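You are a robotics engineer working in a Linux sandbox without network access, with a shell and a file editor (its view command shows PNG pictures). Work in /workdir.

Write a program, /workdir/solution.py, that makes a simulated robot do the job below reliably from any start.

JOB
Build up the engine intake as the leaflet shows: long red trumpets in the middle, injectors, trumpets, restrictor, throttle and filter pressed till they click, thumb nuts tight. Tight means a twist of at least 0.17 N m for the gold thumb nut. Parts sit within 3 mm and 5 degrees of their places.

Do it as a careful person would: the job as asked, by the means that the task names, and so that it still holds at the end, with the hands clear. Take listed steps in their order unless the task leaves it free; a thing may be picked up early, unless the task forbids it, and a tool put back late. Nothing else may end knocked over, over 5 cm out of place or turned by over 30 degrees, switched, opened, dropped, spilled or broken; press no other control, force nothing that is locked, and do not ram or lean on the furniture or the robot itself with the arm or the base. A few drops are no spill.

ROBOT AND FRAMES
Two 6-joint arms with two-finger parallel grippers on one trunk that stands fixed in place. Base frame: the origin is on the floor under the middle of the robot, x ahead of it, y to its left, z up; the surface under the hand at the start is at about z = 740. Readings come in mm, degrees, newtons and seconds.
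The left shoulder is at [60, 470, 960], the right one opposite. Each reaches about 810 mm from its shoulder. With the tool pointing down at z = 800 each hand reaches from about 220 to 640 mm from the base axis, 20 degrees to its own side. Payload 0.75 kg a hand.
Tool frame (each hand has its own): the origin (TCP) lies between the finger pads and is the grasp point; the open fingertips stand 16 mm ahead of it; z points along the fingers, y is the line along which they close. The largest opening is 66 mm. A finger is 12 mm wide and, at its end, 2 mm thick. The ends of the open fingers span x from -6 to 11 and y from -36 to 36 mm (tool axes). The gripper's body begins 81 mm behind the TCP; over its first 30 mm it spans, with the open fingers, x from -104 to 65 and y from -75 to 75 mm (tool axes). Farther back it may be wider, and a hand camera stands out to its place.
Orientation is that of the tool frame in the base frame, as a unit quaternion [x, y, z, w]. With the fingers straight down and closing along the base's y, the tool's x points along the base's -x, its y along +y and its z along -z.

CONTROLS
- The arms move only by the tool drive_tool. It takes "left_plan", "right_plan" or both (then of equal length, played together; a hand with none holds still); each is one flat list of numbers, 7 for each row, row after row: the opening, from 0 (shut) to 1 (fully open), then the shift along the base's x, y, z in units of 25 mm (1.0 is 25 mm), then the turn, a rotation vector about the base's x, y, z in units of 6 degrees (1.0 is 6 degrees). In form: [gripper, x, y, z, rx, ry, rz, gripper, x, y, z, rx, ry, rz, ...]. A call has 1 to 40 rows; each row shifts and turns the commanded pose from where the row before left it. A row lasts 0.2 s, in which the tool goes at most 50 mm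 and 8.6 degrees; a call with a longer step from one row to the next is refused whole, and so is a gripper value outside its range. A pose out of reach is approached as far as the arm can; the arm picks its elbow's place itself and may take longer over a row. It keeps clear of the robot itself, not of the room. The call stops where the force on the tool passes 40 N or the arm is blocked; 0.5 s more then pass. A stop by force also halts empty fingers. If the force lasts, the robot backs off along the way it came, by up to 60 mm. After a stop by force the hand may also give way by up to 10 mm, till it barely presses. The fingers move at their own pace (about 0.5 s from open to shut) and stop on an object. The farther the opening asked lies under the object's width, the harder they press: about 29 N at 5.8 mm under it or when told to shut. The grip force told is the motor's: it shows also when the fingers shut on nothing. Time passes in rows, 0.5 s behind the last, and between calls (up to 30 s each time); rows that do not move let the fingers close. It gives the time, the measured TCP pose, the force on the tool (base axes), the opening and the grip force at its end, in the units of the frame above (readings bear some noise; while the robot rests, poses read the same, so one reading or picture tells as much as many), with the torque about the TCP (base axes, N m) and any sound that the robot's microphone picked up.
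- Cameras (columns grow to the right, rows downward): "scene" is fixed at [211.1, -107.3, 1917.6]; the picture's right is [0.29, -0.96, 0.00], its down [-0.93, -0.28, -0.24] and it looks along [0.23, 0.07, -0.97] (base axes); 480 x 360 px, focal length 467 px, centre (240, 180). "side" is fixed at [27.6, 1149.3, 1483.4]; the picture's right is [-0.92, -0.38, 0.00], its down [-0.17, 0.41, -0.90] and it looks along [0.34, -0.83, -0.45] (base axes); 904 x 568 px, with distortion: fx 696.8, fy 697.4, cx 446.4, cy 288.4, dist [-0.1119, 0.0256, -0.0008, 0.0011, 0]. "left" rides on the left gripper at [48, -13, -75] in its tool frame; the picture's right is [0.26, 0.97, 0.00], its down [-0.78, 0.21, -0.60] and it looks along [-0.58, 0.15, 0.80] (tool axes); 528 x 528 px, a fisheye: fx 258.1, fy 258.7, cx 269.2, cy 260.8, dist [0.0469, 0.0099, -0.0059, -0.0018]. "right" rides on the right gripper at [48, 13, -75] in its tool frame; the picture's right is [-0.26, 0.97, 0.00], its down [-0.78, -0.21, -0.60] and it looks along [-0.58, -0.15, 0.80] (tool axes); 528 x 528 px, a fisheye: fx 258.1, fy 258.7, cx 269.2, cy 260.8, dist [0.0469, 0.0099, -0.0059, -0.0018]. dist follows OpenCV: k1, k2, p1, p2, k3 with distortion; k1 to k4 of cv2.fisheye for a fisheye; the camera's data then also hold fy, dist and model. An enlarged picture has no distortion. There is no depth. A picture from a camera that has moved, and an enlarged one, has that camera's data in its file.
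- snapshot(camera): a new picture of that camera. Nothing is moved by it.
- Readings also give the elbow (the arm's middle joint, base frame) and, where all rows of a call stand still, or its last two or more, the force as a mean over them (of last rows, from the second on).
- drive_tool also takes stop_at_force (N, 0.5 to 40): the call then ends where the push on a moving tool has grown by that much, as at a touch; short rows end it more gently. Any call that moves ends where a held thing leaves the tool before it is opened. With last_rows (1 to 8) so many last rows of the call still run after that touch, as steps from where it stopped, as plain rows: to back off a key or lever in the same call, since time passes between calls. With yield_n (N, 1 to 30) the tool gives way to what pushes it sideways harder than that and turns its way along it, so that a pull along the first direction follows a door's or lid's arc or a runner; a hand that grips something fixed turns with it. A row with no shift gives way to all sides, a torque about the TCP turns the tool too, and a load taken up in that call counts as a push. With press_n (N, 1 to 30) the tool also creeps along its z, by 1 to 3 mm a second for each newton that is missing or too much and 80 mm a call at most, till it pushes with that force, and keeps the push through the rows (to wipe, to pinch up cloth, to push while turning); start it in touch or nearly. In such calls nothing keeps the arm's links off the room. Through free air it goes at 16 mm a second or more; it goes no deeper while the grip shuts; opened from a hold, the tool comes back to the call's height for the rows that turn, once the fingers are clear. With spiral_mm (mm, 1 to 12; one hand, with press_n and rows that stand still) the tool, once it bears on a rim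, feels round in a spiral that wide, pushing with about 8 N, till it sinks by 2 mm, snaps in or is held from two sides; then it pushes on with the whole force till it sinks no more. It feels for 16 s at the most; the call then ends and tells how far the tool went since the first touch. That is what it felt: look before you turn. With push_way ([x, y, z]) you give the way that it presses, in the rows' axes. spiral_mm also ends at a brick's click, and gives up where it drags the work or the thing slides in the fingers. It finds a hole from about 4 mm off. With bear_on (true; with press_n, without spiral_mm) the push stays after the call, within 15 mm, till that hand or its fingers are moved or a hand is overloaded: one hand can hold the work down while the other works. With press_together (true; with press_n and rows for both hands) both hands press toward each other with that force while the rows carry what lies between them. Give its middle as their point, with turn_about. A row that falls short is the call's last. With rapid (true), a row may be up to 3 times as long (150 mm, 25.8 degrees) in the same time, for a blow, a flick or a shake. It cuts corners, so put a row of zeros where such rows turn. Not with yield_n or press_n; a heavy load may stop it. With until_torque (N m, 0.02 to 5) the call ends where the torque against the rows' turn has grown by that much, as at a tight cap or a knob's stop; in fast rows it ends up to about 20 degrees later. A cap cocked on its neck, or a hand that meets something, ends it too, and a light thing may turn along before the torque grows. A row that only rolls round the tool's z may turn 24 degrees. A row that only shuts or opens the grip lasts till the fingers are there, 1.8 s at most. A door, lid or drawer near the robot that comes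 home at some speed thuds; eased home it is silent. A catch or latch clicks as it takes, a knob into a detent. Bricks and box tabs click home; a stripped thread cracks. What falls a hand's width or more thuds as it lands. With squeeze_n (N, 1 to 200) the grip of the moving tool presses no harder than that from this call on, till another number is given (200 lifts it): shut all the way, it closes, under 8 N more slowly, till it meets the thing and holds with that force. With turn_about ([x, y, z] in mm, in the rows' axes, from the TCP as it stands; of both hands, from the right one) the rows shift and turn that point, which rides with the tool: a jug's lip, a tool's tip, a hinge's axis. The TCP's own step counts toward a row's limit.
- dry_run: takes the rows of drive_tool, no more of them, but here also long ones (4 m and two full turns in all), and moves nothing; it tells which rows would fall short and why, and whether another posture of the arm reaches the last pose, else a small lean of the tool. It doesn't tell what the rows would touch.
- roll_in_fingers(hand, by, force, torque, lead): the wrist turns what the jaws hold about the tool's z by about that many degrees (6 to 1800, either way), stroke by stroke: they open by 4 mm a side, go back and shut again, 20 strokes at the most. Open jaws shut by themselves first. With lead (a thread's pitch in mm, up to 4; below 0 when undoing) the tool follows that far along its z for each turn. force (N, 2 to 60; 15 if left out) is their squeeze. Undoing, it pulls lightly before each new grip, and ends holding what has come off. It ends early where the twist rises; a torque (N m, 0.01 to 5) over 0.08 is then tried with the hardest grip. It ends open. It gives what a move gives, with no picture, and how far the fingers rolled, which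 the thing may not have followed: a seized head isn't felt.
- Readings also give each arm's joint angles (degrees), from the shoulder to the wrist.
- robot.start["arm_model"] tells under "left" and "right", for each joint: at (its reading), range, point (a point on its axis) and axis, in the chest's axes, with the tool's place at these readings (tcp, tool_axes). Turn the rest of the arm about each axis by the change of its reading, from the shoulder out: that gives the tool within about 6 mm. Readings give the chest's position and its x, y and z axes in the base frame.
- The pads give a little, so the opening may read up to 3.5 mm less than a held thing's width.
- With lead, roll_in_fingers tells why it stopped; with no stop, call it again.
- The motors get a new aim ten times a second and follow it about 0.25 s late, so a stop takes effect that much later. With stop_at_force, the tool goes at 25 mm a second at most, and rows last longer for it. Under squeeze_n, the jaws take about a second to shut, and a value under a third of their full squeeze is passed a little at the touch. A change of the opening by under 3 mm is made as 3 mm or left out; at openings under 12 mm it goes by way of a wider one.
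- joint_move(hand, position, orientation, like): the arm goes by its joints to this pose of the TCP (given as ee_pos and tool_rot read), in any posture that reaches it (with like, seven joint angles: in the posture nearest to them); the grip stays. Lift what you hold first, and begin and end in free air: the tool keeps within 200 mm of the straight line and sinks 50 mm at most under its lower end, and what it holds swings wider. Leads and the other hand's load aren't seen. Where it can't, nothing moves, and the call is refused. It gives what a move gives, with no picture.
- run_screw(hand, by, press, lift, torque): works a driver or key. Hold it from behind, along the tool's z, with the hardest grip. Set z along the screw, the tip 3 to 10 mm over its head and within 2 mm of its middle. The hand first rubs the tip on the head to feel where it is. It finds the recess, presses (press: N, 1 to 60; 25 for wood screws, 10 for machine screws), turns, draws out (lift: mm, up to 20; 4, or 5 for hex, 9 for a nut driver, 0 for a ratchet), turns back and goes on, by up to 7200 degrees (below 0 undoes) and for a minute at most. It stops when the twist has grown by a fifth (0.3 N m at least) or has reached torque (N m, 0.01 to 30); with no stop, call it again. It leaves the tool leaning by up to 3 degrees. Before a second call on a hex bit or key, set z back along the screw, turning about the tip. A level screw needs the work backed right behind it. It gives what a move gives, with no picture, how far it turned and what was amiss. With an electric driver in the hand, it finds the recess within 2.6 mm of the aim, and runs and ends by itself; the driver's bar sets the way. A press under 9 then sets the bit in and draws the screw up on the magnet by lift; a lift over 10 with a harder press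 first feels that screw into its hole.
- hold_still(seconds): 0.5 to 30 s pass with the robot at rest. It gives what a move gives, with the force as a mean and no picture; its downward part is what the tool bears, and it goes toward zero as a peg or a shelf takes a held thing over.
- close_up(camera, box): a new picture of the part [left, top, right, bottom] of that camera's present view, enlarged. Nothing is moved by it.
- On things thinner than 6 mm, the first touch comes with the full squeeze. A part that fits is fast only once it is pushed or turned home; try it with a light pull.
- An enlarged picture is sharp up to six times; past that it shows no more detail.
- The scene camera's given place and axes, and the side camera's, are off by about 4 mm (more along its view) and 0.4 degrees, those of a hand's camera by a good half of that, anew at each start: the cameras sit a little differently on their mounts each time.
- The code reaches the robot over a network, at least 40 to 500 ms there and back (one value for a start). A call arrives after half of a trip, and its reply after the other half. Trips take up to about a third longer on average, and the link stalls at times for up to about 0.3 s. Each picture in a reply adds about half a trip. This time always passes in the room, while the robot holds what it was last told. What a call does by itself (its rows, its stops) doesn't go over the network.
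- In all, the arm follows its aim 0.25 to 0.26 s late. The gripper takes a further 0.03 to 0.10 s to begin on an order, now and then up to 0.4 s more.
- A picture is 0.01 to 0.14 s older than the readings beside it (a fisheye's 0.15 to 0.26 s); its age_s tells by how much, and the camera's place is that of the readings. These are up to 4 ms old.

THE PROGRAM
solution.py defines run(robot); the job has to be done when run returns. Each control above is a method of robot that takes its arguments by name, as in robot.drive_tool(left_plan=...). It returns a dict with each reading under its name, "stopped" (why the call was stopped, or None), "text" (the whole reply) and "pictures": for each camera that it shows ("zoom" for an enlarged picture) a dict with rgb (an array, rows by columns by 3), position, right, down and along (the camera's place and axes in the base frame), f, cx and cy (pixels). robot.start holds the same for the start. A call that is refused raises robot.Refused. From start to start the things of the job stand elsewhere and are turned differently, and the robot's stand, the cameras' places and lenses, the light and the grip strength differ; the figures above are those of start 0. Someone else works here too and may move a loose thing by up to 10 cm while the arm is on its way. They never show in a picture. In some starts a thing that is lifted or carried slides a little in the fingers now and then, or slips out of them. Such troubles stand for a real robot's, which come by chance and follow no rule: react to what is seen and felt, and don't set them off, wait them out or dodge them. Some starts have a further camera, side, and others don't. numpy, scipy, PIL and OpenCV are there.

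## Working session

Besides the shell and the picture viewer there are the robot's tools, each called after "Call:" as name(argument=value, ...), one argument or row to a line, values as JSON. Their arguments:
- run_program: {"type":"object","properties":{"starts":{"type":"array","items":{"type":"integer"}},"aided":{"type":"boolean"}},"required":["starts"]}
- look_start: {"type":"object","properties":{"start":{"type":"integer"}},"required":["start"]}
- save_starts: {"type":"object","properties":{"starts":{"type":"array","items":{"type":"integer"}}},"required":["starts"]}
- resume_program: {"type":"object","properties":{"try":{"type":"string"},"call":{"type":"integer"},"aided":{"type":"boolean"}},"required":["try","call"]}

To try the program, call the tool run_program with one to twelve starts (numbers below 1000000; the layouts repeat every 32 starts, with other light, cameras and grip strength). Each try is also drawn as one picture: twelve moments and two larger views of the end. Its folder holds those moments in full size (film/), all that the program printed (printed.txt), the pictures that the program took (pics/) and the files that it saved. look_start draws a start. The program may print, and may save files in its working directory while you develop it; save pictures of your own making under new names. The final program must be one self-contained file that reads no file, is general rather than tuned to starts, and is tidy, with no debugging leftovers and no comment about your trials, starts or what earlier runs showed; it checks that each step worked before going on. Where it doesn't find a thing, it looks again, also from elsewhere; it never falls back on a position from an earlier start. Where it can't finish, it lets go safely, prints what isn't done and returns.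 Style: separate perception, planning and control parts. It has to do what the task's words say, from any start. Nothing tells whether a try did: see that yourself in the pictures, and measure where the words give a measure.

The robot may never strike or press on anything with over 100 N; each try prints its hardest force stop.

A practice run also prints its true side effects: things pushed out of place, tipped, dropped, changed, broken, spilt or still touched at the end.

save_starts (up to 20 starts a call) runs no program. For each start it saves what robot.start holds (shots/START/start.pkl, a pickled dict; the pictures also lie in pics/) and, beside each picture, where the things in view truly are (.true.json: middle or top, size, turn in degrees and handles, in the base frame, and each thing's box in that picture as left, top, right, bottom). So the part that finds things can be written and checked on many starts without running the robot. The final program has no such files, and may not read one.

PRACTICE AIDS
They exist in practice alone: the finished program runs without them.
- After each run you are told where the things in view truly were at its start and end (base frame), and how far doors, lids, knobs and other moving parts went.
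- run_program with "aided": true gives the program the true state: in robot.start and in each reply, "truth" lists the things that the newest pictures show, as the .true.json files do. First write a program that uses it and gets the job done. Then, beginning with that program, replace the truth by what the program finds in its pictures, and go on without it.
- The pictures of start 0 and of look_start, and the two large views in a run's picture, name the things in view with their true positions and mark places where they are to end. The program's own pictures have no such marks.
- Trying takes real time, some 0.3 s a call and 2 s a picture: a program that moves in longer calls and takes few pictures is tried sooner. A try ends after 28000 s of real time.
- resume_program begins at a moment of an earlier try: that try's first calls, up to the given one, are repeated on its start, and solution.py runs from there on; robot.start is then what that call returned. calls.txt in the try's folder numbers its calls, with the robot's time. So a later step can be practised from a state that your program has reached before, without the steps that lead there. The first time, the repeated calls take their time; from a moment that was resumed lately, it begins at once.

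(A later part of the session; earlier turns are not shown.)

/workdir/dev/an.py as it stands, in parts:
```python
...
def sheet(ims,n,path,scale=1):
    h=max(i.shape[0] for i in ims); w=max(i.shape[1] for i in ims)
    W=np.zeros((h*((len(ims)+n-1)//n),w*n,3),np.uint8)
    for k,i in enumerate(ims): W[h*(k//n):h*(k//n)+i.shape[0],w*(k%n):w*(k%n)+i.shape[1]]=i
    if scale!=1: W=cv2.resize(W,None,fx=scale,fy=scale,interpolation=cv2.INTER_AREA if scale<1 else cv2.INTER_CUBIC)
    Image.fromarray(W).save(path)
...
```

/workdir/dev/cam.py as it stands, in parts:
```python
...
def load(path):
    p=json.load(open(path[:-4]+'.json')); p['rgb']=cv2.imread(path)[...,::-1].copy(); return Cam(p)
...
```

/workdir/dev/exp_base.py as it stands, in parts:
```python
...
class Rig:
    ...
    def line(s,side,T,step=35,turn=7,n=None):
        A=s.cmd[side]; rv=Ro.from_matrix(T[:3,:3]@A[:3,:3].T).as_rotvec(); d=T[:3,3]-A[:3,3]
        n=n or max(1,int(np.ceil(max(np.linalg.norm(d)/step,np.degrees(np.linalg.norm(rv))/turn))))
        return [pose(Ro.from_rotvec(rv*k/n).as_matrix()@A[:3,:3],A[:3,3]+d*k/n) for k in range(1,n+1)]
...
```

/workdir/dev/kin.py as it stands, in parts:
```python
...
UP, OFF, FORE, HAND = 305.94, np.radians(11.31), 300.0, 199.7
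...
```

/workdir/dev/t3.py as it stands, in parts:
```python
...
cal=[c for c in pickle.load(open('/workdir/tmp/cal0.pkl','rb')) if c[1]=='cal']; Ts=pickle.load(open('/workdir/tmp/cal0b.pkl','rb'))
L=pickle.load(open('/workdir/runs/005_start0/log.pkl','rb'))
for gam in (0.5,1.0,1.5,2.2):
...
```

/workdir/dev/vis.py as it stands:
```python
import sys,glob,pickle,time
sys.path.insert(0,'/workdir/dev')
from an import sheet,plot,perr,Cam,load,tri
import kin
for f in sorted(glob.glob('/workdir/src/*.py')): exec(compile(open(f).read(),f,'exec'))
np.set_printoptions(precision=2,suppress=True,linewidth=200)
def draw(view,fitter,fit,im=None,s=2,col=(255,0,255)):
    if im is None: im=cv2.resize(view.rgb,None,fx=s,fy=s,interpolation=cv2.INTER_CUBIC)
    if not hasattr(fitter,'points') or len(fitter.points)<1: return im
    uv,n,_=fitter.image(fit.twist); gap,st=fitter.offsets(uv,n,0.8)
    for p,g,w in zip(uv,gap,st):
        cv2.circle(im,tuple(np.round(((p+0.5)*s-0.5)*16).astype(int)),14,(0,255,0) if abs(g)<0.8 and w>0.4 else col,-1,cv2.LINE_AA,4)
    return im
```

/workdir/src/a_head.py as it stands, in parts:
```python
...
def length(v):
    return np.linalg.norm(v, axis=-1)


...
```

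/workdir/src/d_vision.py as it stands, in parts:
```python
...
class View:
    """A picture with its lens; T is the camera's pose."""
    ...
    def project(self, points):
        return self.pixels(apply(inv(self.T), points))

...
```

Call:
run_program(
  starts=[0,1,2,3,4,5,6,7,8,9,10,11],
)

```text
start 0: the program ran to its end; ended at 10 s after 12 calls; force stops 0; side effects: none; picture: runs/007_start0/film.png
truly, at the start (base frame, mm): rail pillar middle [574.0, 230.0, 763.0], turned -113.0 degrees; rail pillar middle [697.0, 183.0, 763.0], turned -118.0 degrees; fuel rail middle [296.0, -78.0, 749.0], turned -83.0 degrees; plenum cover middle [596.0, 344.0, 778.0], turned 1.0 degrees; fuel injector middle [383.0, 102.0, 773.0], turned -83.0 degrees; fuel injector middle [390.0, 48.0, 773.0], turned -83.0 degrees; fuel injector middle [396.0, -7.0, 773.0], turned -83.0 degrees; fuel injector middle [403.0, -61.0, 773.0], turned -83.0 degrees; gold thumb nut middle [328.0, 114.0, 746.0], turned -94.0 degrees; gold thumb nut middle [306.0, 165.0, 746.0], turned -103.0 degrees; short intake trumpet middle [344.0, -258.0, 758.0], turned -93.0 degrees; long intake trumpet middle [317.0, -342.0, 765.0], turned -124.0 degrees; long intake trumpet middle [492.0, -240.0, 765.0], turned -101.0 degrees; short intake trumpet middle [420.0, -395.0, 758.0], turned -108.0 degrees; gold thumb nut middle [524.0, 135.0, 746.0], turned -76.0 degrees; gold thumb nut middle [624.0, 174.0, 746.0], turned -63.0 degrees
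truly, at the end (base frame, mm): rail pillar middle [574.0, 230.0, 763.0], turned -113.0 degrees; rail pillar middle [697.0, 183.0, 763.0], turned -118.0 degrees; fuel rail middle [296.0, -78.0, 749.0], turned -83.0 degrees; plenum cover middle [596.0, 344.0, 778.0], turned 1.0 degrees; fuel injector middle [383.0, 102.0, 773.0], turned -83.0 degrees; fuel injector middle [390.0, 48.0, 773.0], turned -83.0 degrees; fuel injector middle [396.0, -7.0, 773.0], turned -83.0 degrees; fuel injector middle [403.0, -61.0, 773.0], turned -83.0 degrees; gold thumb nut middle [328.0, 114.0, 746.0], turned -94.0 degrees; gold thumb nut middle [306.0, 165.0, 746.0], turned -103.0 degrees; short intake trumpet middle [344.0, -258.0, 758.0], turned -93.0 degrees; long intake trumpet middle [317.0, -342.0, 765.0], turned -124.0 degrees; long intake trumpet middle [492.0, -240.0, 765.0], turned -101.0 degrees; short intake trumpet middle [420.0, -395.0, 758.0], turned -108.0 degrees; gold thumb nut middle [524.0, 135.0, 746.0], turned -76.0 degrees; gold thumb nut middle [624.0, 174.0, 746.0], turned -63.0 degrees

start 1: the program ran to its end; ended at 5 s after 12 calls; force stops 0; side effects: none; picture: runs/007_start1/film.png
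truly, at the start (base frame, mm): rail pillar middle [507.0, 198.0, 763.0], turned -86.0 degrees; rail pillar middle [564.0, 248.0, 763.0], turned -76.0 degrees; fuel rail middle [265.0, -92.0, 749.0], turned -93.0 degrees; plenum cover middle [439.0, 337.0, 778.0], turned -3.0 degrees; fuel injector middle [347.0, 135.0, 773.0], turned -91.0 degrees; fuel injector middle [346.0, 80.0, 773.0], turned -91.0 degrees; fuel injector middle [345.0, 25.0, 773.0], turned -91.0 degrees; fuel injector middle [344.0, -30.0, 773.0], turned -91.0 degrees; gold thumb nut middle [287.0, 219.0, 746.0], turned -118.0 degrees; gold thumb nut middle [338.0, 226.0, 746.0], turned -121.0 degrees; short intake trumpet middle [458.0, -193.0, 758.0], turned -89.0 degrees; long intake trumpet middle [340.0, -282.0, 765.0], turned -81.0 degrees; long intake trumpet middle [348.0, -141.0, 765.0], turned -92.0 degrees; short intake trumpet middle [380.0, -407.0, 758.0], turned -83.0 degrees; gold thumb nut middle [393.0, 225.0, 746.0], turned -79.0 degrees; gold thumb nut middle [512.0, 237.0, 746.0], turned -102.0 degrees
truly, at the end (base frame, mm): rail pillar middle [507.0, 198.0, 763.0], turned -86.0 degrees; rail pillar middle [564.0, 248.0, 763.0], turned -76.0 degrees; fuel rail middle [265.0, -92.0, 749.0], turned -93.0 degrees; plenum cover middle [439.0, 337.0, 778.0], turned -3.0 degrees; fuel injector middle [347.0, 135.0, 773.0], turned -91.0 degrees; fuel injector middle [346.0, 80.0, 773.0], turned -91.0 degrees; fuel injector middle [345.0, 25.0, 773.0], turned -91.0 degrees; fuel injector middle [344.0, -30.0, 773.0], turned -91.0 degrees; gold thumb nut middle [287.0, 219.0, 746.0], turned -118.0 degrees; gold thumb nut middle [338.0, 226.0, 746.0], turned -121.0 degrees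; short intake trumpet middle [458.0, -193.0, 758.0], turned -89.0 degrees; long intake trumpet middle [340.0, -282.0, 765.0], turned -81.0 degrees; long intake trumpet middle [348.0, -141.0, 765.0], turned -92.0 degrees; short intake trumpet middle [380.0, -407.0, 758.0], turned -83.0 degrees; gold thumb nut middle [393.0, 225.0, 746.0], turned -79.0 degrees; gold thumb nut middle [512.0, 237.0, 746.0], turned -102.0 degrees

start 2: the program ran to its end; ended at 12 s after 12 calls; force stops 0; side effects: none; picture: runs/007_start2/film.png
truly, at the start (base frame, mm): rail pillar middle [548.0, 244.0, 763.0], turned -109.0 degrees; rail pillar middle [625.0, 224.0, 763.0], turned -82.0 degrees; fuel rail middle [299.0, 17.0, 749.0], turned -90.0 degrees; plenum cover middle [581.0, 394.0, 778.0], turned -27.0 degrees; fuel injector middle [400.0, 47.0, 773.0], turned -106.0 degrees; fuel injector middle [385.0, -6.0, 773.0], turned -106.0 degrees; fuel injector middle [370.0, -58.0, 773.0], turned -106.0 degrees; fuel injector middle [354.0, -111.0, 773.0], turned -106.0 degrees; gold thumb nut middle [353.0, 122.0, 746.0], turned -79.0 degrees; gold thumb nut middle [388.0, 260.0, 746.0], turned -105.0 degrees; short intake trumpet middle [415.0, -224.0, 758.0], turned -77.0 degrees; long intake trumpet middle [315.0, -188.0, 765.0], turned -110.0 degrees; long intake trumpet middle [494.0, -200.0, 765.0], turned -87.0 degrees; short intake trumpet middle [471.0, -389.0, 758.0], turned -56.0 degrees; gold thumb nut middle [569.0, 183.0, 746.0], turned -126.0 degrees; gold thumb nut middle [375.0, 184.0, 746.0], turned -68.0 degrees
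truly, at the end (base frame, mm): rail pillar middle [548.0, 244.0, 763.0], turned -109.0 degrees; rail pillar middle [625.0, 224.0, 763.0], turned -82.0 degrees; fuel rail middle [299.0, 17.0, 749.0], turned -90.0 degrees; plenum cover middle [581.0, 394.0, 778.0], turned -27.0 degrees; fuel injector middle [400.0, 47.0, 773.0], turned -106.0 degrees; fuel injector middle [385.0, -6.0, 773.0], turned -106.0 degrees; fuel injector middle [370.0, -58.0, 773.0], turned -106.0 degrees; fuel injector middle [354.0, -111.0, 773.0], turned -106.0 degrees; gold thumb nut middle [353.0, 122.0, 746.0], turned -79.0 degrees; gold thumb nut middle [388.0, 260.0, 746.0], turned -105.0 degrees; short intake trumpet middle [415.0, -224.0, 758.0], turned -77.0 degrees; long intake trumpet middle [315.0, -188.0, 765.0], turned -110.0 degrees; long intake trumpet middle [494.0, -200.0, 765.0], turned -87.0 degrees; short intake trumpet middle [471.0, -389.0, 758.0], turned -56.0 degrees; gold thumb nut middle [569.0, 183.0, 746.0], turned -126.0 degrees; gold thumb nut middle [375.0, 184.0, 746.0], turned -68.0 degrees

start 3: the program ran to its end; ended at 7 s after 12 calls; force stops 0; side effects: none; picture: runs/007_start3/film.png
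truly, at the start (base frame, mm): rail pillar middle [608.0, 207.0, 763.0], turned -61.0 degrees; rail pillar middle [676.0, 220.0, 763.0], turned -112.0 degrees; fuel rail middle [270.0, 10.0, 749.0], turned -83.0 degrees; plenum cover middle [474.0, 373.0, 778.0], turned 19.0 degrees; fuel injector middle [348.0, 48.0, 773.0], turned -87.0 degrees; fuel injector middle [351.0, -7.0, 773.0], turned -87.0 degrees; fuel injector middle [353.0, -62.0, 773.0], turned -87.0 degrees; fuel injector middle [356.0, -117.0, 773.0], turned -87.0 degrees; gold thumb nut middle [316.0, 179.0, 746.0], turned -111.0 degrees; gold thumb nut middle [366.0, 159.0, 746.0], turned -62.0 degrees; short intake trumpet middle [367.0, -195.0, 758.0], turned -87.0 degrees; long intake trumpet middle [286.0, -197.0, 765.0], turned -60.0 degrees; long intake trumpet middle [469.0, -210.0, 765.0], turned -97.0 degrees; short intake trumpet middle [402.0, -413.0, 758.0], turned -77.0 degrees; gold thumb nut middle [497.0, 206.0, 746.0], turned -92.0 degrees; gold thumb nut middle [574.0, 258.0, 746.0], turned -63.0 degrees
truly, at the end (base frame, mm): rail pillar middle [608.0, 207.0, 763.0], turned -61.0 degrees; rail pillar middle [676.0, 220.0, 763.0], turned -112.0 degrees; fuel rail middle [270.0, 10.0, 749.0], turned -83.0 degrees; plenum cover middle [474.0, 373.0, 778.0], turned 19.0 degrees; fuel injector middle [348.0, 48.0, 773.0], turned -87.0 degrees; fuel injector middle [351.0, -7.0, 773.0], turned -87.0 degrees; fuel injector middle [353.0, -62.0, 773.0], turned -87.0 degrees; fuel injector middle [356.0, -117.0, 773.0], turned -87.0 degrees; gold thumb nut middle [316.0, 179.0, 746.0], turned -111.0 degrees; gold thumb nut middle [366.0, 159.0, 746.0], turned -62.0 degrees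; short intake trumpet middle [367.0, -195.0, 758.0], turned -87.0 degrees; long intake trumpet middle [286.0, -197.0, 765.0], turned -60.0 degrees; long intake trumpet middle [469.0, -210.0, 765.0], turned -97.0 degrees; short intake trumpet middle [402.0, -413.0, 758.0], turned -77.0 degrees; gold thumb nut middle [497.0, 206.0, 746.0], turned -92.0 degrees; gold thumb nut middle [574.0, 258.0, 746.0], turned -63.0 degrees

start 4: the program ran to its end; ended at 7 s after 12 calls; force stops 0; side effects: none; picture: runs/007_start4/film.png
truly, at the start (base frame, mm): rail pillar middle [567.0, 174.0, 763.0], turned -68.0 degrees; rail pillar middle [621.0, 75.0, 763.0], turned -106.0 degrees; fuel rail middle [288.0, -112.0, 749.0], turned -88.0 degrees; plenum cover middle [585.0, 292.0, 778.0], turned 6.0 degrees; fuel injector middle [382.0, 77.0, 773.0], turned -93.0 degrees; fuel injector middle [379.0, 22.0, 773.0], turned -93.0 degrees; fuel injector middle [376.0, -33.0, 773.0], turned -93.0 degrees; fuel injector middle [374.0, -88.0, 773.0], turned -93.0 degrees; gold thumb nut middle [466.0, 144.0, 746.0], turned -68.0 degrees; gold thumb nut middle [294.0, 124.0, 746.0], turned -67.0 degrees; short intake trumpet middle [393.0, -238.0, 758.0], turned -95.0 degrees; long intake trumpet middle [329.0, -358.0, 765.0], turned -90.0 degrees; long intake trumpet middle [492.0, -224.0, 765.0], turned -88.0 degrees; short intake trumpet middle [464.0, -424.0, 758.0], turned -101.0 degrees; gold thumb nut middle [398.0, 176.0, 746.0], turned -81.0 degrees; gold thumb nut middle [523.0, 198.0, 746.0], turned -81.0 degrees
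truly, at the end (base frame, mm): rail pillar middle [567.0, 174.0, 763.0], turned -68.0 degrees; rail pillar middle [621.0, 75.0, 763.0], turned -106.0 degrees; fuel rail middle [288.0, -112.0, 749.0], turned -88.0 degrees; plenum cover middle [585.0, 292.0, 778.0], turned 6.0 degrees; fuel injector middle [382.0, 77.0, 773.0], turned -93.0 degrees; fuel injector middle [379.0, 22.0, 773.0], turned -93.0 degrees; fuel injector middle [376.0, -33.0, 773.0], turned -93.0 degrees; fuel injector middle [374.0, -88.0, 773.0], turned -93.0 degrees; gold thumb nut middle [466.0, 144.0, 746.0], turned -68.0 degrees; gold thumb nut middle [294.0, 124.0, 746.0], turned -67.0 degrees; short intake trumpet middle [393.0, -238.0, 758.0], turned -95.0 degrees; long intake trumpet middle [329.0, -358.0, 765.0], turned -90.0 degrees; long intake trumpet middle [492.0, -224.0, 765.0], turned -88.0 degrees; short intake trumpet middle [464.0, -424.0, 758.0], turned -101.0 degrees; gold thumb nut middle [398.0, 176.0, 746.0], turned -81.0 degrees; gold thumb nut middle [523.0, 198.0, 746.0], turned -81.0 degrees

start 5: the program ran to its end; ended at 6 s after 12 calls; force stops 0; side effects: none; picture: runs/007_start5/film.png
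truly, at the start (base frame, mm): rail pillar middle [556.0, 213.0, 763.0], turned -56.0 degrees; rail pillar middle [555.0, 254.0, 763.0], turned -113.0 degrees; fuel rail middle [285.0, 34.0, 749.0], turned -88.0 degrees; plenum cover middle [483.0, 386.0, 778.0], turned -24.0 degrees; fuel injector middle [405.0, 108.0, 773.0], turned -92.0 degrees; fuel injector middle [403.0, 53.0, 773.0], turned -92.0 degrees; fuel injector middle [400.0, -2.0, 773.0], turned -92.0 degrees; fuel injector middle [398.0, -57.0, 773.0], turned -92.0 degrees; gold thumb nut middle [334.0, 214.0, 746.0], turned -80.0 degrees; gold thumb nut middle [343.0, 124.0, 746.0], turned -96.0 degrees; short intake trumpet middle [435.0, -172.0, 758.0], turned -112.0 degrees; long intake trumpet middle [343.0, -289.0, 765.0], turned -119.0 degrees; long intake trumpet middle [524.0, -176.0, 765.0], turned -103.0 degrees; short intake trumpet middle [411.0, -410.0, 758.0], turned -106.0 degrees; gold thumb nut middle [396.0, 212.0, 746.0], turned -69.0 degrees; gold thumb nut middle [421.0, 168.0, 746.0], turned -105.0 degrees
truly, at the end (base frame, mm): rail pillar middle [556.0, 213.0, 763.0], turned -56.0 degrees; rail pillar middle [555.0, 254.0, 763.0], turned -113.0 degrees; fuel rail middle [285.0, 34.0, 749.0], turned -88.0 degrees; plenum cover middle [483.0, 386.0, 778.0], turned -24.0 degrees; fuel injector middle [405.0, 108.0, 773.0], turned -92.0 degrees; fuel injector middle [403.0, 53.0, 773.0], turned -92.0 degrees; fuel injector middle [400.0, -2.0, 773.0], turned -92.0 degrees; fuel injector middle [398.0, -57.0, 773.0], turned -92.0 degrees; gold thumb nut middle [334.0, 214.0, 746.0], turned -80.0 degrees; gold thumb nut middle [343.0, 124.0, 746.0], turned -96.0 degrees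; short intake trumpet middle [435.0, -172.0, 758.0], turned -112.0 degrees; long intake trumpet middle [343.0, -289.0, 765.0], turned -119.0 degrees; long intake trumpet middle [524.0, -176.0, 765.0], turned -103.0 degrees; short intake trumpet middle [411.0, -410.0, 758.0], turned -106.0 degrees; gold thumb nut middle [396.0, 212.0, 746.0], turned -69.0 degrees; gold thumb nut middle [421.0, 168.0, 746.0], turned -105.0 degrees

start 6: the program ran to its end; ended at 5 s after 12 calls; force stops 0; side effects: none; picture: runs/007_start6/film.png
truly, at the start (base frame, mm): rail pillar middle [652.0, 249.0, 763.0], turned -129.0 degrees; rail pillar middle [576.0, 209.0, 763.0], turned -124.0 degrees; fuel rail middle [306.0, 42.0, 749.0], turned -97.0 degrees; plenum cover middle [440.0, 389.0, 778.0], turned 30.0 degrees; fuel injector middle [405.0, 171.0, 773.0], turned -98.0 degrees; fuel injector middle [397.0, 117.0, 773.0], turned -98.0 degrees; fuel injector middle [389.0, 62.0, 773.0], turned -98.0 degrees; fuel injector middle [381.0, 8.0, 773.0], turned -98.0 degrees; gold thumb nut middle [318.0, 249.0, 746.0], turned -110.0 degrees; gold thumb nut middle [486.0, 194.0, 746.0], turned -99.0 degrees; short intake trumpet middle [345.0, -178.0, 758.0], turned -89.0 degrees; long intake trumpet middle [324.0, -271.0, 765.0], turned -89.0 degrees; long intake trumpet middle [527.0, -169.0, 765.0], turned -66.0 degrees; short intake trumpet middle [578.0, -417.0, 758.0], turned -57.0 degrees; gold thumb nut middle [378.0, 229.0, 746.0], turned -104.0 degrees; gold thumb nut middle [440.0, 238.0, 746.0], turned -99.0 degrees
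truly, at the end (base frame, mm): rail pillar middle [652.0, 249.0, 763.0], turned -129.0 degrees; rail pillar middle [576.0, 209.0, 763.0], turned -124.0 degrees; fuel rail middle [306.0, 42.0, 749.0], turned -97.0 degrees; plenum cover middle [440.0, 389.0, 778.0], turned 30.0 degrees; fuel injector middle [405.0, 171.0, 773.0], turned -98.0 degrees; fuel injector middle [397.0, 117.0, 773.0], turned -98.0 degrees; fuel injector middle [389.0, 62.0, 773.0], turned -98.0 degrees; fuel injector middle [381.0, 8.0, 773.0], turned -98.0 degrees; gold thumb nut middle [318.0, 249.0, 746.0], turned -110.0 degrees; gold thumb nut middle [486.0, 194.0, 746.0], turned -99.0 degrees; short intake trumpet middle [345.0, -178.0, 758.0], turned -89.0 degrees; long intake trumpet middle [324.0, -271.0, 765.0], turned -89.0 degrees; long intake trumpet middle [527.0, -169.0, 765.0], turned -66.0 degrees; short intake trumpet middle [578.0, -417.0, 758.0], turned -57.0 degrees; gold thumb nut middle [378.0, 229.0, 746.0], turned -104.0 degrees; gold thumb nut middle [440.0, 238.0, 746.0], turned -99.0 degrees

start 7: the program ran to its end; ended at 8 s after 12 calls; force stops 0; side effects: none; picture: runs/007_start7/film.png
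truly, at the start (base frame, mm): rail pillar middle [657.0, 226.0, 763.0], turned -102.0 degrees; rail pillar middle [537.0, 227.0, 763.0], turned -107.0 degrees; fuel rail middle [314.0, 75.0, 749.0], turned -100.0 degrees; plenum cover middle [542.0, 426.0, 778.0], turned 0.0 degrees; fuel injector middle [392.0, 212.0, 773.0], turned -89.0 degrees; fuel injector middle [392.0, 157.0, 773.0], turned -89.0 degrees; fuel injector middle [393.0, 102.0, 773.0], turned -89.0 degrees; fuel injector middle [393.0, 47.0, 773.0], turned -89.0 degrees; gold thumb nut middle [335.0, 277.0, 746.0], turned -122.0 degrees; gold thumb nut middle [405.0, 345.0, 746.0], turned -122.0 degrees; short intake trumpet middle [418.0, -122.0, 758.0], turned -82.0 degrees; long intake trumpet middle [430.0, -289.0, 765.0], turned -69.0 degrees; long intake trumpet middle [497.0, -152.0, 765.0], turned -98.0 degrees; short intake trumpet middle [538.0, -341.0, 758.0], turned -69.0 degrees; gold thumb nut middle [489.0, 247.0, 746.0], turned -105.0 degrees; gold thumb nut middle [401.0, 288.0, 746.0], turned -127.0 degrees
truly, at the end (base frame, mm): rail pillar middle [657.0, 226.0, 763.0], turned -102.0 degrees; rail pillar middle [537.0, 227.0, 763.0], turned -107.0 degrees; fuel rail middle [314.0, 75.0, 749.0], turned -100.0 degrees; plenum cover middle [542.0, 426.0, 778.0], turned 0.0 degrees; fuel injector middle [392.0, 212.0, 773.0], turned -89.0 degrees; fuel injector middle [392.0, 157.0, 773.0], turned -89.0 degrees; fuel injector middle [393.0, 102.0, 773.0], turned -89.0 degrees; fuel injector middle [393.0, 47.0, 773.0], turned -89.0 degrees; gold thumb nut middle [335.0, 277.0, 746.0], turned -122.0 degrees; gold thumb nut middle [405.0, 345.0, 746.0], turned -122.0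 degrees; short intake trumpet middle [418.0, -122.0, 758.0], turned -82.0 degrees; long intake trumpet middle [430.0, -289.0, 765.0], turned -69.0 degrees; long intake trumpet middle [497.0, -152.0, 765.0], turned -98.0 degrees; short intake trumpet middle [538.0, -341.0, 758.0], turned -69.0 degrees; gold thumb nut middle [489.0, 247.0, 746.0], turned -105.0 degrees; gold thumb nut middle [401.0, 288.0, 746.0], turned -127.0 degrees

start 8: the program ran to its end; ended at 5 s after 12 calls; force stops 0; side effects: none; picture: runs/007_start8/film.png
truly, at the start (base frame, mm): rail pillar middle [531.0, 278.0, 763.0], turned -92.0 degrees; rail pillar middle [543.0, 174.0, 763.0], turned -96.0 degrees; fuel rail middle [267.0, 36.0, 749.0], turned -84.0 degrees; plenum cover middle [456.0, 395.0, 778.0], turned -7.0 degrees; fuel injector middle [328.0, 112.0, 773.0], turned -85.0 degrees; fuel injector middle [333.0, 58.0, 773.0], turned -85.0 degrees; fuel injector middle [337.0, 3.0, 773.0], turned -85.0 degrees; fuel injector middle [342.0, -52.0, 773.0], turned -85.0 degrees; gold thumb nut middle [337.0, 175.0, 746.0], turned -64.0 degrees; gold thumb nut middle [486.0, 288.0, 746.0], turned -56.0 degrees; short intake trumpet middle [376.0, -164.0, 758.0], turned -54.0 degrees; long intake trumpet middle [333.0, -307.0, 765.0], turned -65.0 degrees; long intake trumpet middle [455.0, -210.0, 765.0], turned -90.0 degrees; short intake trumpet middle [333.0, -397.0, 758.0], turned -115.0 degrees; gold thumb nut middle [470.0, 179.0, 746.0], turned -83.0 degrees; gold thumb nut middle [383.0, 273.0, 746.0], turned -98.0 degrees
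truly, at the end (base frame, mm): rail pillar middle [531.0, 278.0, 763.0], turned -92.0 degrees; rail pillar middle [543.0, 174.0, 763.0], turned -96.0 degrees; fuel rail middle [267.0, 36.0, 749.0], turned -84.0 degrees; plenum cover middle [456.0, 395.0, 778.0], turned -7.0 degrees; fuel injector middle [328.0, 112.0, 773.0], turned -85.0 degrees; fuel injector middle [333.0, 58.0, 773.0], turned -85.0 degrees; fuel injector middle [337.0, 3.0, 773.0], turned -85.0 degrees; fuel injector middle [342.0, -52.0, 773.0], turned -85.0 degrees; gold thumb nut middle [337.0, 175.0, 746.0], turned -64.0 degrees; gold thumb nut middle [486.0, 288.0, 746.0], turned -56.0 degrees; short intake trumpet middle [376.0, -164.0, 758.0], turned -54.0 degrees; long intake trumpet middle [333.0, -307.0, 765.0], turned -65.0 degrees; long intake trumpet middle [455.0, -210.0, 765.0], turned -90.0 degrees; short intake trumpet middle [333.0, -397.0, 758.0], turned -115.0 degrees; gold thumb nut middle [470.0, 179.0, 746.0], turned -83.0 degrees; gold thumb nut middle [383.0, 273.0, 746.0], turned -98.0 degrees

start 9: the program ran to its end; ended at 7 s after 12 calls; force stops 0; side effects: none; picture: runs/007_start9/film.png
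truly, at the start (base frame, mm): rail pillar middle [476.0, 125.0, 763.0], turned -56.0 degrees; rail pillar middle [552.0, 197.0, 763.0], turned -83.0 degrees; fuel rail middle [303.0, -39.0, 749.0], turned -89.0 degrees; plenum cover middle [508.0, 300.0, 778.0], turned 8.0 degrees; fuel injector middle [356.0, 65.0, 773.0], turned -74.0 degrees; fuel injector middle [371.0, 12.0, 773.0], turned -74.0 degrees; fuel injector middle [386.0, -41.0, 773.0], turned -74.0 degrees; fuel injector middle [401.0, -94.0, 773.0], turned -74.0 degrees; gold thumb nut middle [350.0, 127.0, 746.0], turned -127.0 degrees; gold thumb nut middle [426.0, 136.0, 746.0], turned -88.0 degrees; short intake trumpet middle [470.0, -205.0, 758.0], turned -103.0 degrees; long intake trumpet middle [393.0, -354.0, 765.0], turned -101.0 degrees; long intake trumpet middle [624.0, -189.0, 765.0], turned -78.0 degrees; short intake trumpet middle [410.0, -460.0, 758.0], turned -87.0 degrees; gold thumb nut middle [361.0, 172.0, 746.0], turned -91.0 degrees; gold thumb nut middle [611.0, 165.0, 746.0], turned -121.0 degrees
truly, at the end (base frame, mm): rail pillar middle [476.0, 125.0, 763.0], turned -56.0 degrees; rail pillar middle [552.0, 197.0, 763.0], turned -83.0 degrees; fuel rail middle [303.0, -39.0, 749.0], turned -89.0 degrees; plenum cover middle [508.0, 300.0, 778.0], turned 8.0 degrees; fuel injector middle [356.0, 65.0, 773.0], turned -74.0 degrees; fuel injector middle [371.0, 12.0, 773.0], turned -74.0 degrees; fuel injector middle [386.0, -41.0, 773.0], turned -74.0 degrees; fuel injector middle [401.0, -94.0, 773.0], turned -74.0 degrees; gold thumb nut middle [350.0, 127.0, 746.0], turned -127.0 degrees; gold thumb nut middle [426.0, 136.0, 746.0], turned -88.0 degrees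; short intake trumpet middle [470.0, -205.0, 758.0], turned -103.0 degrees; long intake trumpet middle [393.0, -354.0, 765.0], turned -101.0 degrees; long intake trumpet middle [624.0, -189.0, 765.0], turned -78.0 degrees; short intake trumpet middle [410.0, -460.0, 758.0], turned -87.0 degrees; gold thumb nut middle [361.0, 172.0, 746.0], turned -91.0 degrees; gold thumb nut middle [611.0, 165.0, 746.0], turned -121.0 degrees

start 10: the program ran to its end; ended at 7 s after 12 calls; force stops 0; side effects: none; picture: runs/007_start10/film.png
truly, at the start (base frame, mm): rail pillar middle [478.0, 143.0, 763.0], turned -70.0 degrees; rail pillar middle [586.0, 233.0, 763.0], turned -123.0 degrees; fuel rail middle [291.0, -44.0, 749.0], turned -93.0 degrees; plenum cover middle [535.0, 332.0, 778.0], turned 2.0 degrees; fuel injector middle [363.0, 85.0, 773.0], turned -96.0 degrees; fuel injector middle [358.0, 30.0, 773.0], turned -96.0 degrees; fuel injector middle [352.0, -25.0, 773.0], turned -96.0 degrees; fuel injector middle [346.0, -79.0, 773.0], turned -96.0 degrees; gold thumb nut middle [391.0, 230.0, 746.0], turned -83.0 degrees; gold thumb nut middle [361.0, 155.0, 746.0], turned -128.0 degrees; short intake trumpet middle [369.0, -250.0, 758.0], turned -115.0 degrees; long intake trumpet middle [323.0, -350.0, 765.0], turned -58.0 degrees; long intake trumpet middle [508.0, -233.0, 765.0], turned -92.0 degrees; short intake trumpet middle [575.0, -449.0, 758.0], turned -52.0 degrees; gold thumb nut middle [532.0, 141.0, 746.0], turned -59.0 degrees; gold thumb nut middle [558.0, 187.0, 746.0], turned -92.0 degrees
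truly, at the end (base frame, mm): rail pillar middle [478.0, 143.0, 763.0], turned -70.0 degrees; rail pillar middle [586.0, 233.0, 763.0], turned -123.0 degrees; fuel rail middle [291.0, -44.0, 749.0], turned -93.0 degrees; plenum cover middle [535.0, 332.0, 778.0], turned 2.0 degrees; fuel injector middle [363.0, 85.0, 773.0], turned -96.0 degrees; fuel injector middle [358.0, 30.0, 773.0], turned -96.0 degrees; fuel injector middle [352.0, -25.0, 773.0], turned -96.0 degrees; fuel injector middle [346.0, -79.0, 773.0], turned -96.0 degrees; gold thumb nut middle [391.0, 230.0, 746.0], turned -83.0 degrees; gold thumb nut middle [361.0, 155.0, 746.0], turned -128.0 degrees; short intake trumpet middle [369.0, -250.0, 758.0], turned -115.0 degrees; long intake trumpet middle [323.0, -350.0, 765.0], turned -58.0 degrees; long intake trumpet middle [508.0, -233.0, 765.0], turned -92.0 degrees; short intake trumpet middle [575.0, -449.0, 758.0], turned -52.0 degrees; gold thumb nut middle [532.0, 141.0, 746.0], turned -59.0 degrees; gold thumb nut middle [558.0, 187.0, 746.0], turned -92.0 degrees

start 11: the program ran to its end; ended at 12 s after 12 calls; force stops 0; side effects: none; picture: runs/007_start11/film.png
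truly, at the start (base frame, mm): rail pillar middle [605.0, 210.0, 763.0], turned -87.0 degrees; rail pillar middle [526.0, 261.0, 763.0], turned -79.0 degrees; fuel rail middle [264.0, -100.0, 749.0], turned -92.0 degrees; plenum cover middle [574.0, 360.0, 778.0], turned -14.0 degrees; fuel injector middle [338.0, 146.0, 773.0], turned -88.0 degrees; fuel injector middle [340.0, 91.0, 773.0], turned -88.0 degrees; fuel injector middle [343.0, 36.0, 773.0], turned -88.0 degrees; fuel injector middle [345.0, -19.0, 773.0], turned -88.0 degrees; gold thumb nut middle [369.0, 318.0, 746.0], turned -64.0 degrees; gold thumb nut middle [352.0, 225.0, 746.0], turned -103.0 degrees; short intake trumpet middle [339.0, -122.0, 758.0], turned -78.0 degrees; long intake trumpet middle [326.0, -293.0, 765.0], turned -111.0 degrees; long intake trumpet middle [447.0, -203.0, 765.0], turned -107.0 degrees; short intake trumpet middle [429.0, -420.0, 758.0], turned -63.0 degrees; gold thumb nut middle [281.0, 145.0, 746.0], turned -65.0 degrees; gold thumb nut middle [501.0, 204.0, 746.0], turned -61.0 degrees
truly, at the end (base frame, mm): rail pillar middle [605.0, 210.0, 763.0], turned -87.0 degrees; rail pillar middle [526.0, 261.0, 763.0], turned -79.0 degrees; fuel rail middle [264.0, -100.0, 749.0], turned -92.0 degrees; plenum cover middle [574.0, 360.0, 778.0], turned -14.0 degrees; fuel injector middle [338.0, 146.0, 773.0], turned -88.0 degrees; fuel injector middle [340.0, 91.0, 773.0], turned -88.0 degrees; fuel injector middle [343.0, 36.0, 773.0], turned -88.0 degrees; fuel injector middle [345.0, -19.0, 773.0], turned -88.0 degrees; gold thumb nut middle [369.0, 318.0, 746.0], turned -64.0 degrees; gold thumb nut middle [352.0, 225.0, 746.0], turned -103.0 degrees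; short intake trumpet middle [339.0, -122.0, 758.0], turned -78.0 degrees; long intake trumpet middle [326.0, -293.0, 765.0], turned -111.0 degrees; long intake trumpet middle [447.0, -203.0, 765.0], turned -107.0 degrees; short intake trumpet middle [429.0, -420.0, 758.0], turned -63.0 degrees; gold thumb nut middle [281.0, 145.0, 746.0], turned -65.0 degrees; gold thumb nut middle [501.0, 204.0, 746.0], turned -61.0 degrees
```

```bash
cd /workdir
cat > dev/mos.py <<'E'
from vis import *
def mosaic(i):
    L=pickle.load(open(f'/workdir/runs/007_start{i}/log.pkl','rb'))
    T=[d['pictures']['zoom'] for d in L if d['tag']=='tile']
    p=dict(T[0]); p['rgb']=np.vstack([np.hstack([t['rgb'] for t in T[3*r:3*r+3]]) for r in range(3)])
    return p,L
def top(v,z,x0=200,x1=800,y0=-560,y1=600,s=1):
    X,Y=np.meshgrid(np.arange(x1,x0,-s),np.arange(y1,y0,-s),indexing='ij')
    uv=v.project(np.dstack([X,Y,0*X+z])).astype(np.float32)
    return cv2.remap(v.rgb,uv,None,cv2.INTER_LINEAR)
if __name__=='__main__':
    ims=[]
    for i in range(12):
        p,L=mosaic(i); ims.append(top(View(p),770))
    sheet(ims,3,'/workdir/tmp/a.png',0.55)
E
cd dev; python3 mos.py
```

```text
(no output)
```

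View /workdir/tmp/a.png

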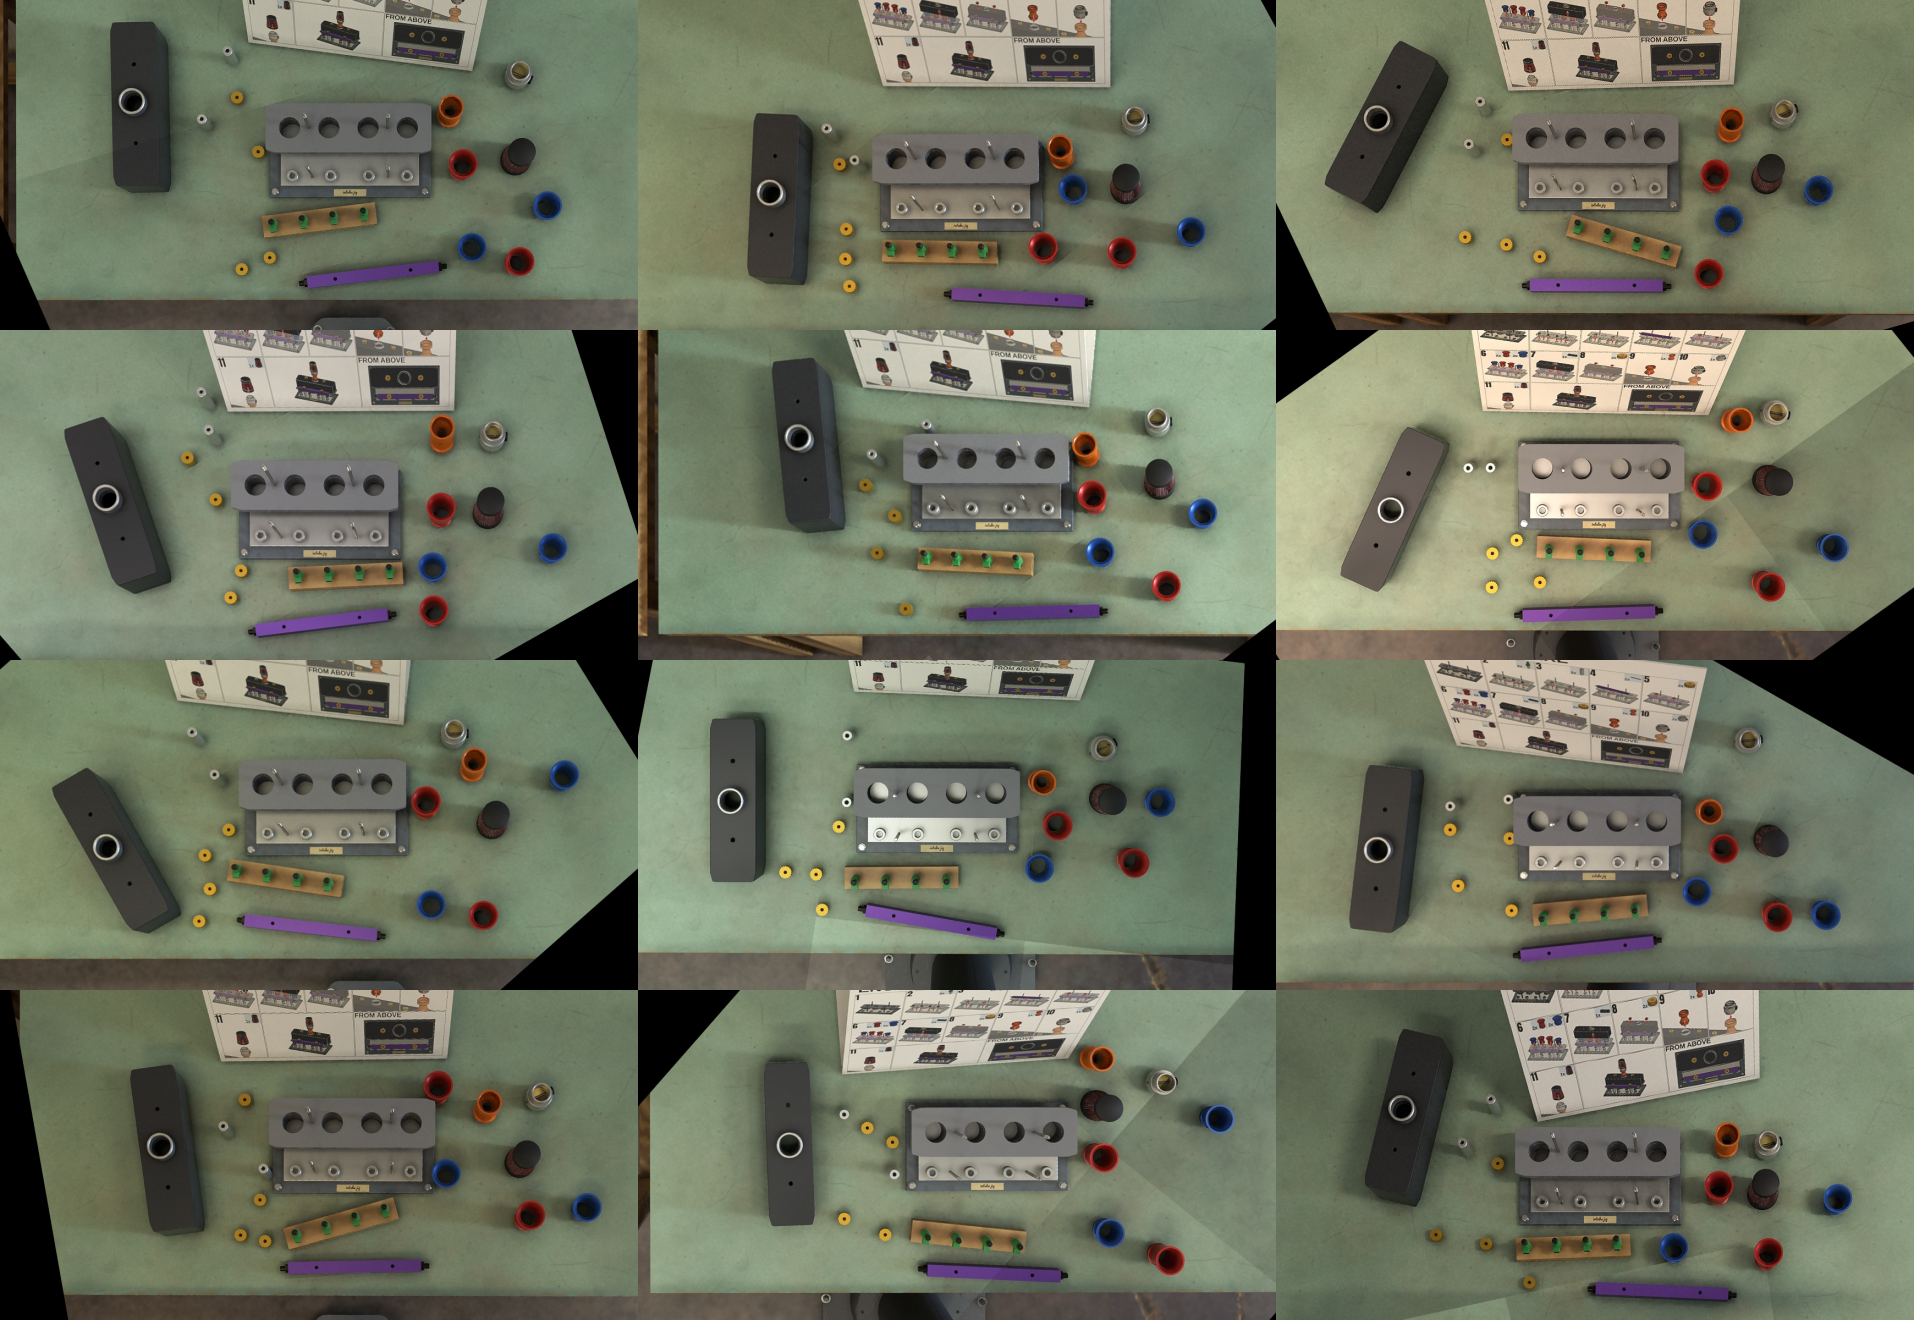

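```bash
cd /workdir/dev; python3 - <<'E'
from vis import *
ims=[]
for i in range(12):
    L=pickle.load(open(f'/workdir/runs/007_start{i}/log.pkl','rb'))
    Z=[d['pictures']['zoom'] for d in L if d['tag']=='zoom']
    if Z: print(i,Z[0]['position'],Z[0]['f']); ims.append(Z[0]['rgb'])
sheet(ims,3,'/workdir/tmp/a.png',0.6)
E
```

```text
0 [  27.6 1149.3 1483.4] 5154.7
1 [  93.4 -888.  1235.3] 2579.1
2 [ 226.5 -955.  1111.1] 2387.7
3 [ 166.  -915.5 1206.9] 2498.0
4 [  69.  -921.7 1169.7] 2657.0
5 [   6.1  912.7 1157.2] 4203.9
6 [ 123.9  879.1 1337.1] 4177.4
7 [ 310.6  930.5 1338.1] 4144.8
8 [ 203.9  927.9 1185.8] 4066.2
9 [ 134.5 -946.8 1244. ] 2696.5
10 [  48.3 -943.8 1113.7] 2684.3
11 [ 168.  -978.8 1103.5] 2510.0
```

View /workdir/tmp/a.png

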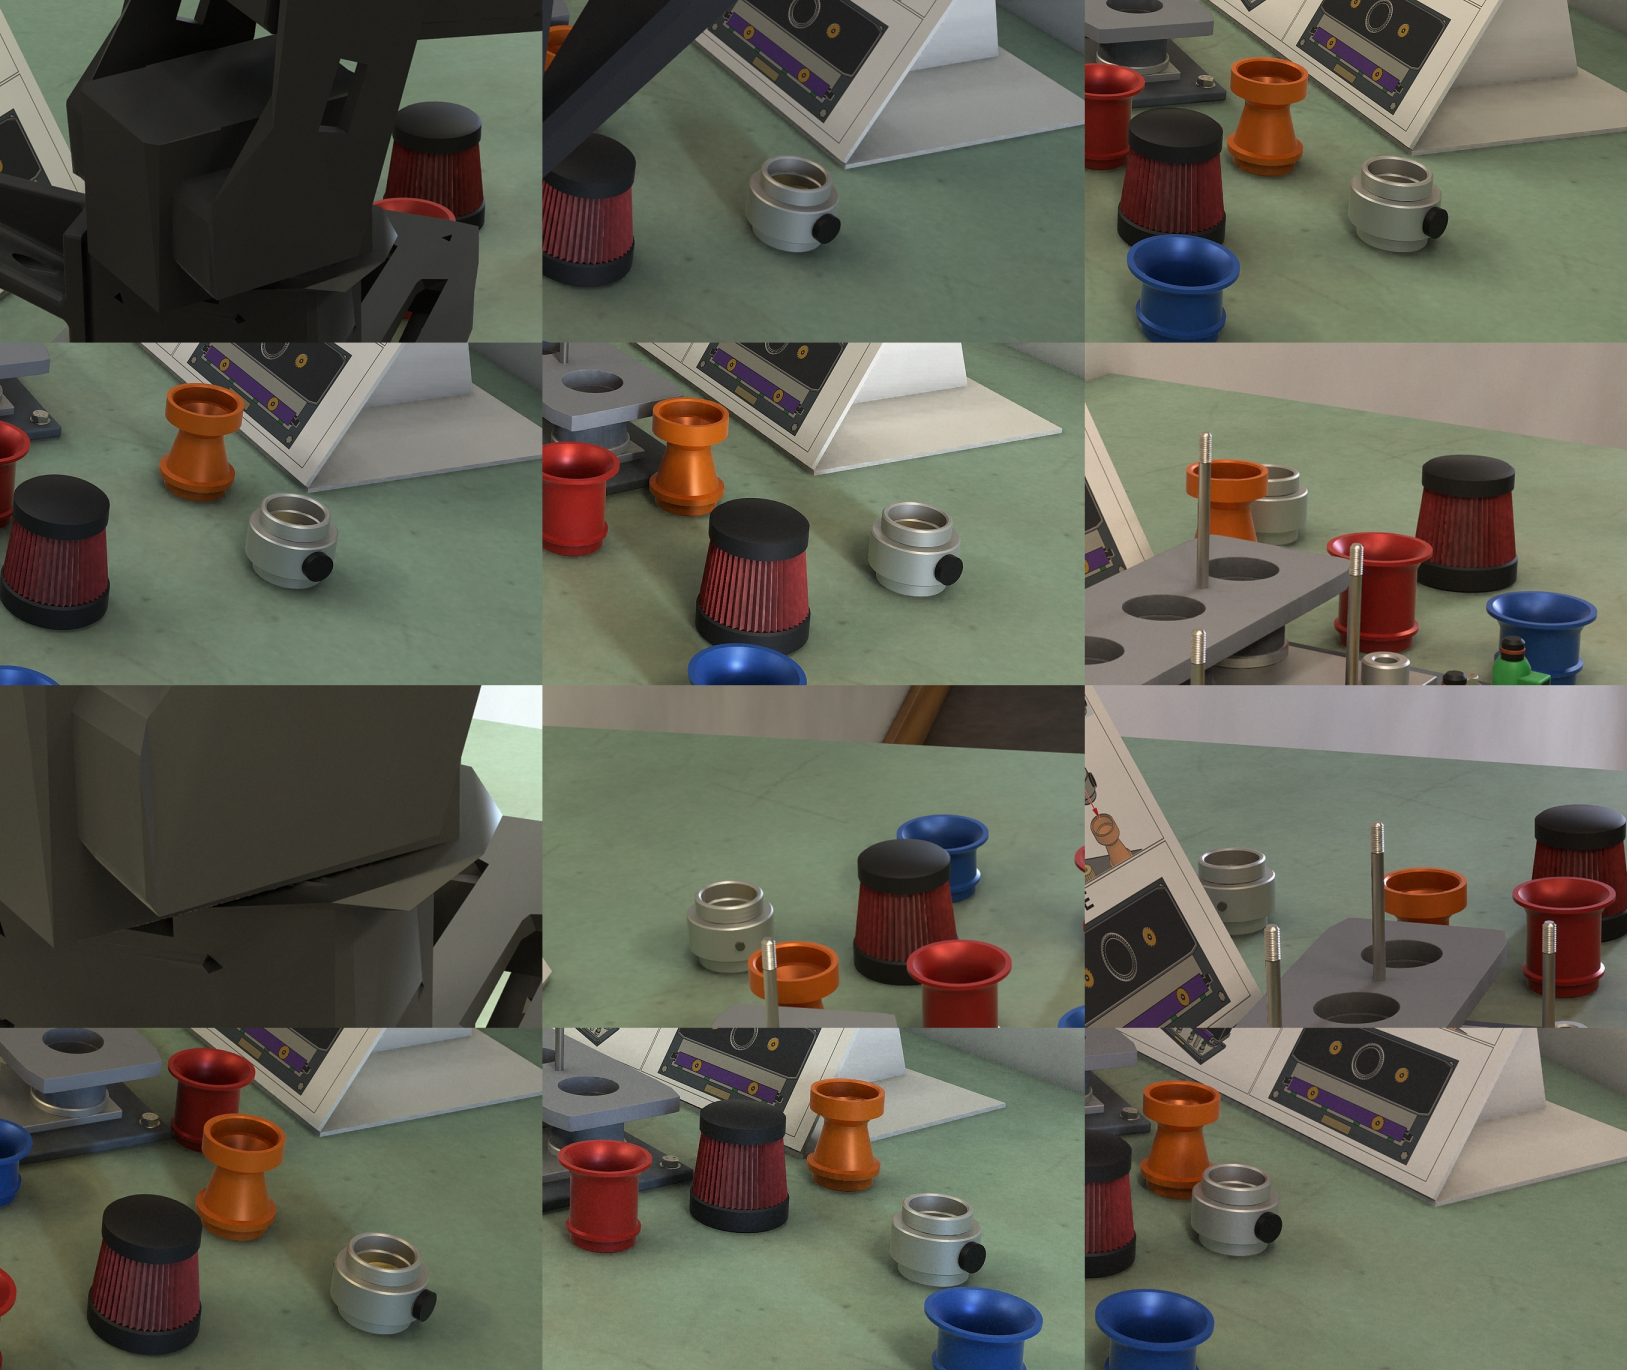

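```bash
cd /workdir/dev; cat > prof.py <<'E'
from vis import *
def profile(v,xy,z0=-14,z1=84,R=36,s=7):
    e=v.T[:3,3]; d=np.array([xy[0]-e[0],xy[1]-e[1],0]); d/=length(d); u=np.array([d[1],-d[0],0])
    U,V=np.meshgrid(np.arange(-R*s,R*s+1)/s,np.arange(z1*s,z0*s-1,-1)/s)
    uv=v.project(np.array([xy[0],xy[1],740.])+U[...,None]*u+V[...,None]*UP).astype(np.float32)
    im=cv2.remap(v.rgb,uv,None,cv2.INTER_CUBIC); im=(255*(im/255.)**0.7).astype(np.uint8); g=im.copy()
    for r in range(-30,31,10): cv2.line(g,((r+R)*s,0),((r+R)*s,2000),(255,255,255)); cv2.putText(im,str(r),((r+R)*s,12),0,.45,(255,255,0))
    for z in range(-10,z1,10): cv2.line(g,(0,(z1-z)*s),(2000,(z1-z)*s),(255,255,255)); cv2.putText(im,str(z),(0,(z1-z)*s),0,.45,(255,255,0))
    return cv2.addWeighted(im,.7,g,.3,0)
if __name__=='__main__':
    L=pickle.load(open('/workdir/runs/007_start10/log.pkl','rb'))
    Z=[View(d['pictures']['zoom']) for d in L if d['tag']=='zoom']
    ims=[profile(Z[0],xy) for xy in [(676,-236),(631,-355),(589,-240),(508,-233)]]
    L=pickle.load(open('/workdir/runs/005_start0/log.pkl','rb'))
    Z=[View(d['pictures']['zoom']) for d in L if d['tag']=='zoom' and d['side']=='side']
    ims+=[profile(Z[3],(383,102)),profile(Z[0],(524,135))]
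    o=pickle.load(open('/workdir/runs/004_start0/zooms.pkl','rb'))
    ims+=[profile(View(o[11][1]),(596,344),-4,94),profile(View(o[11][1]),(574,230))]
    sheet(ims,4,'/workdir/tmp/a.png')
E
python3 prof.py
```

```text
(no output)
```

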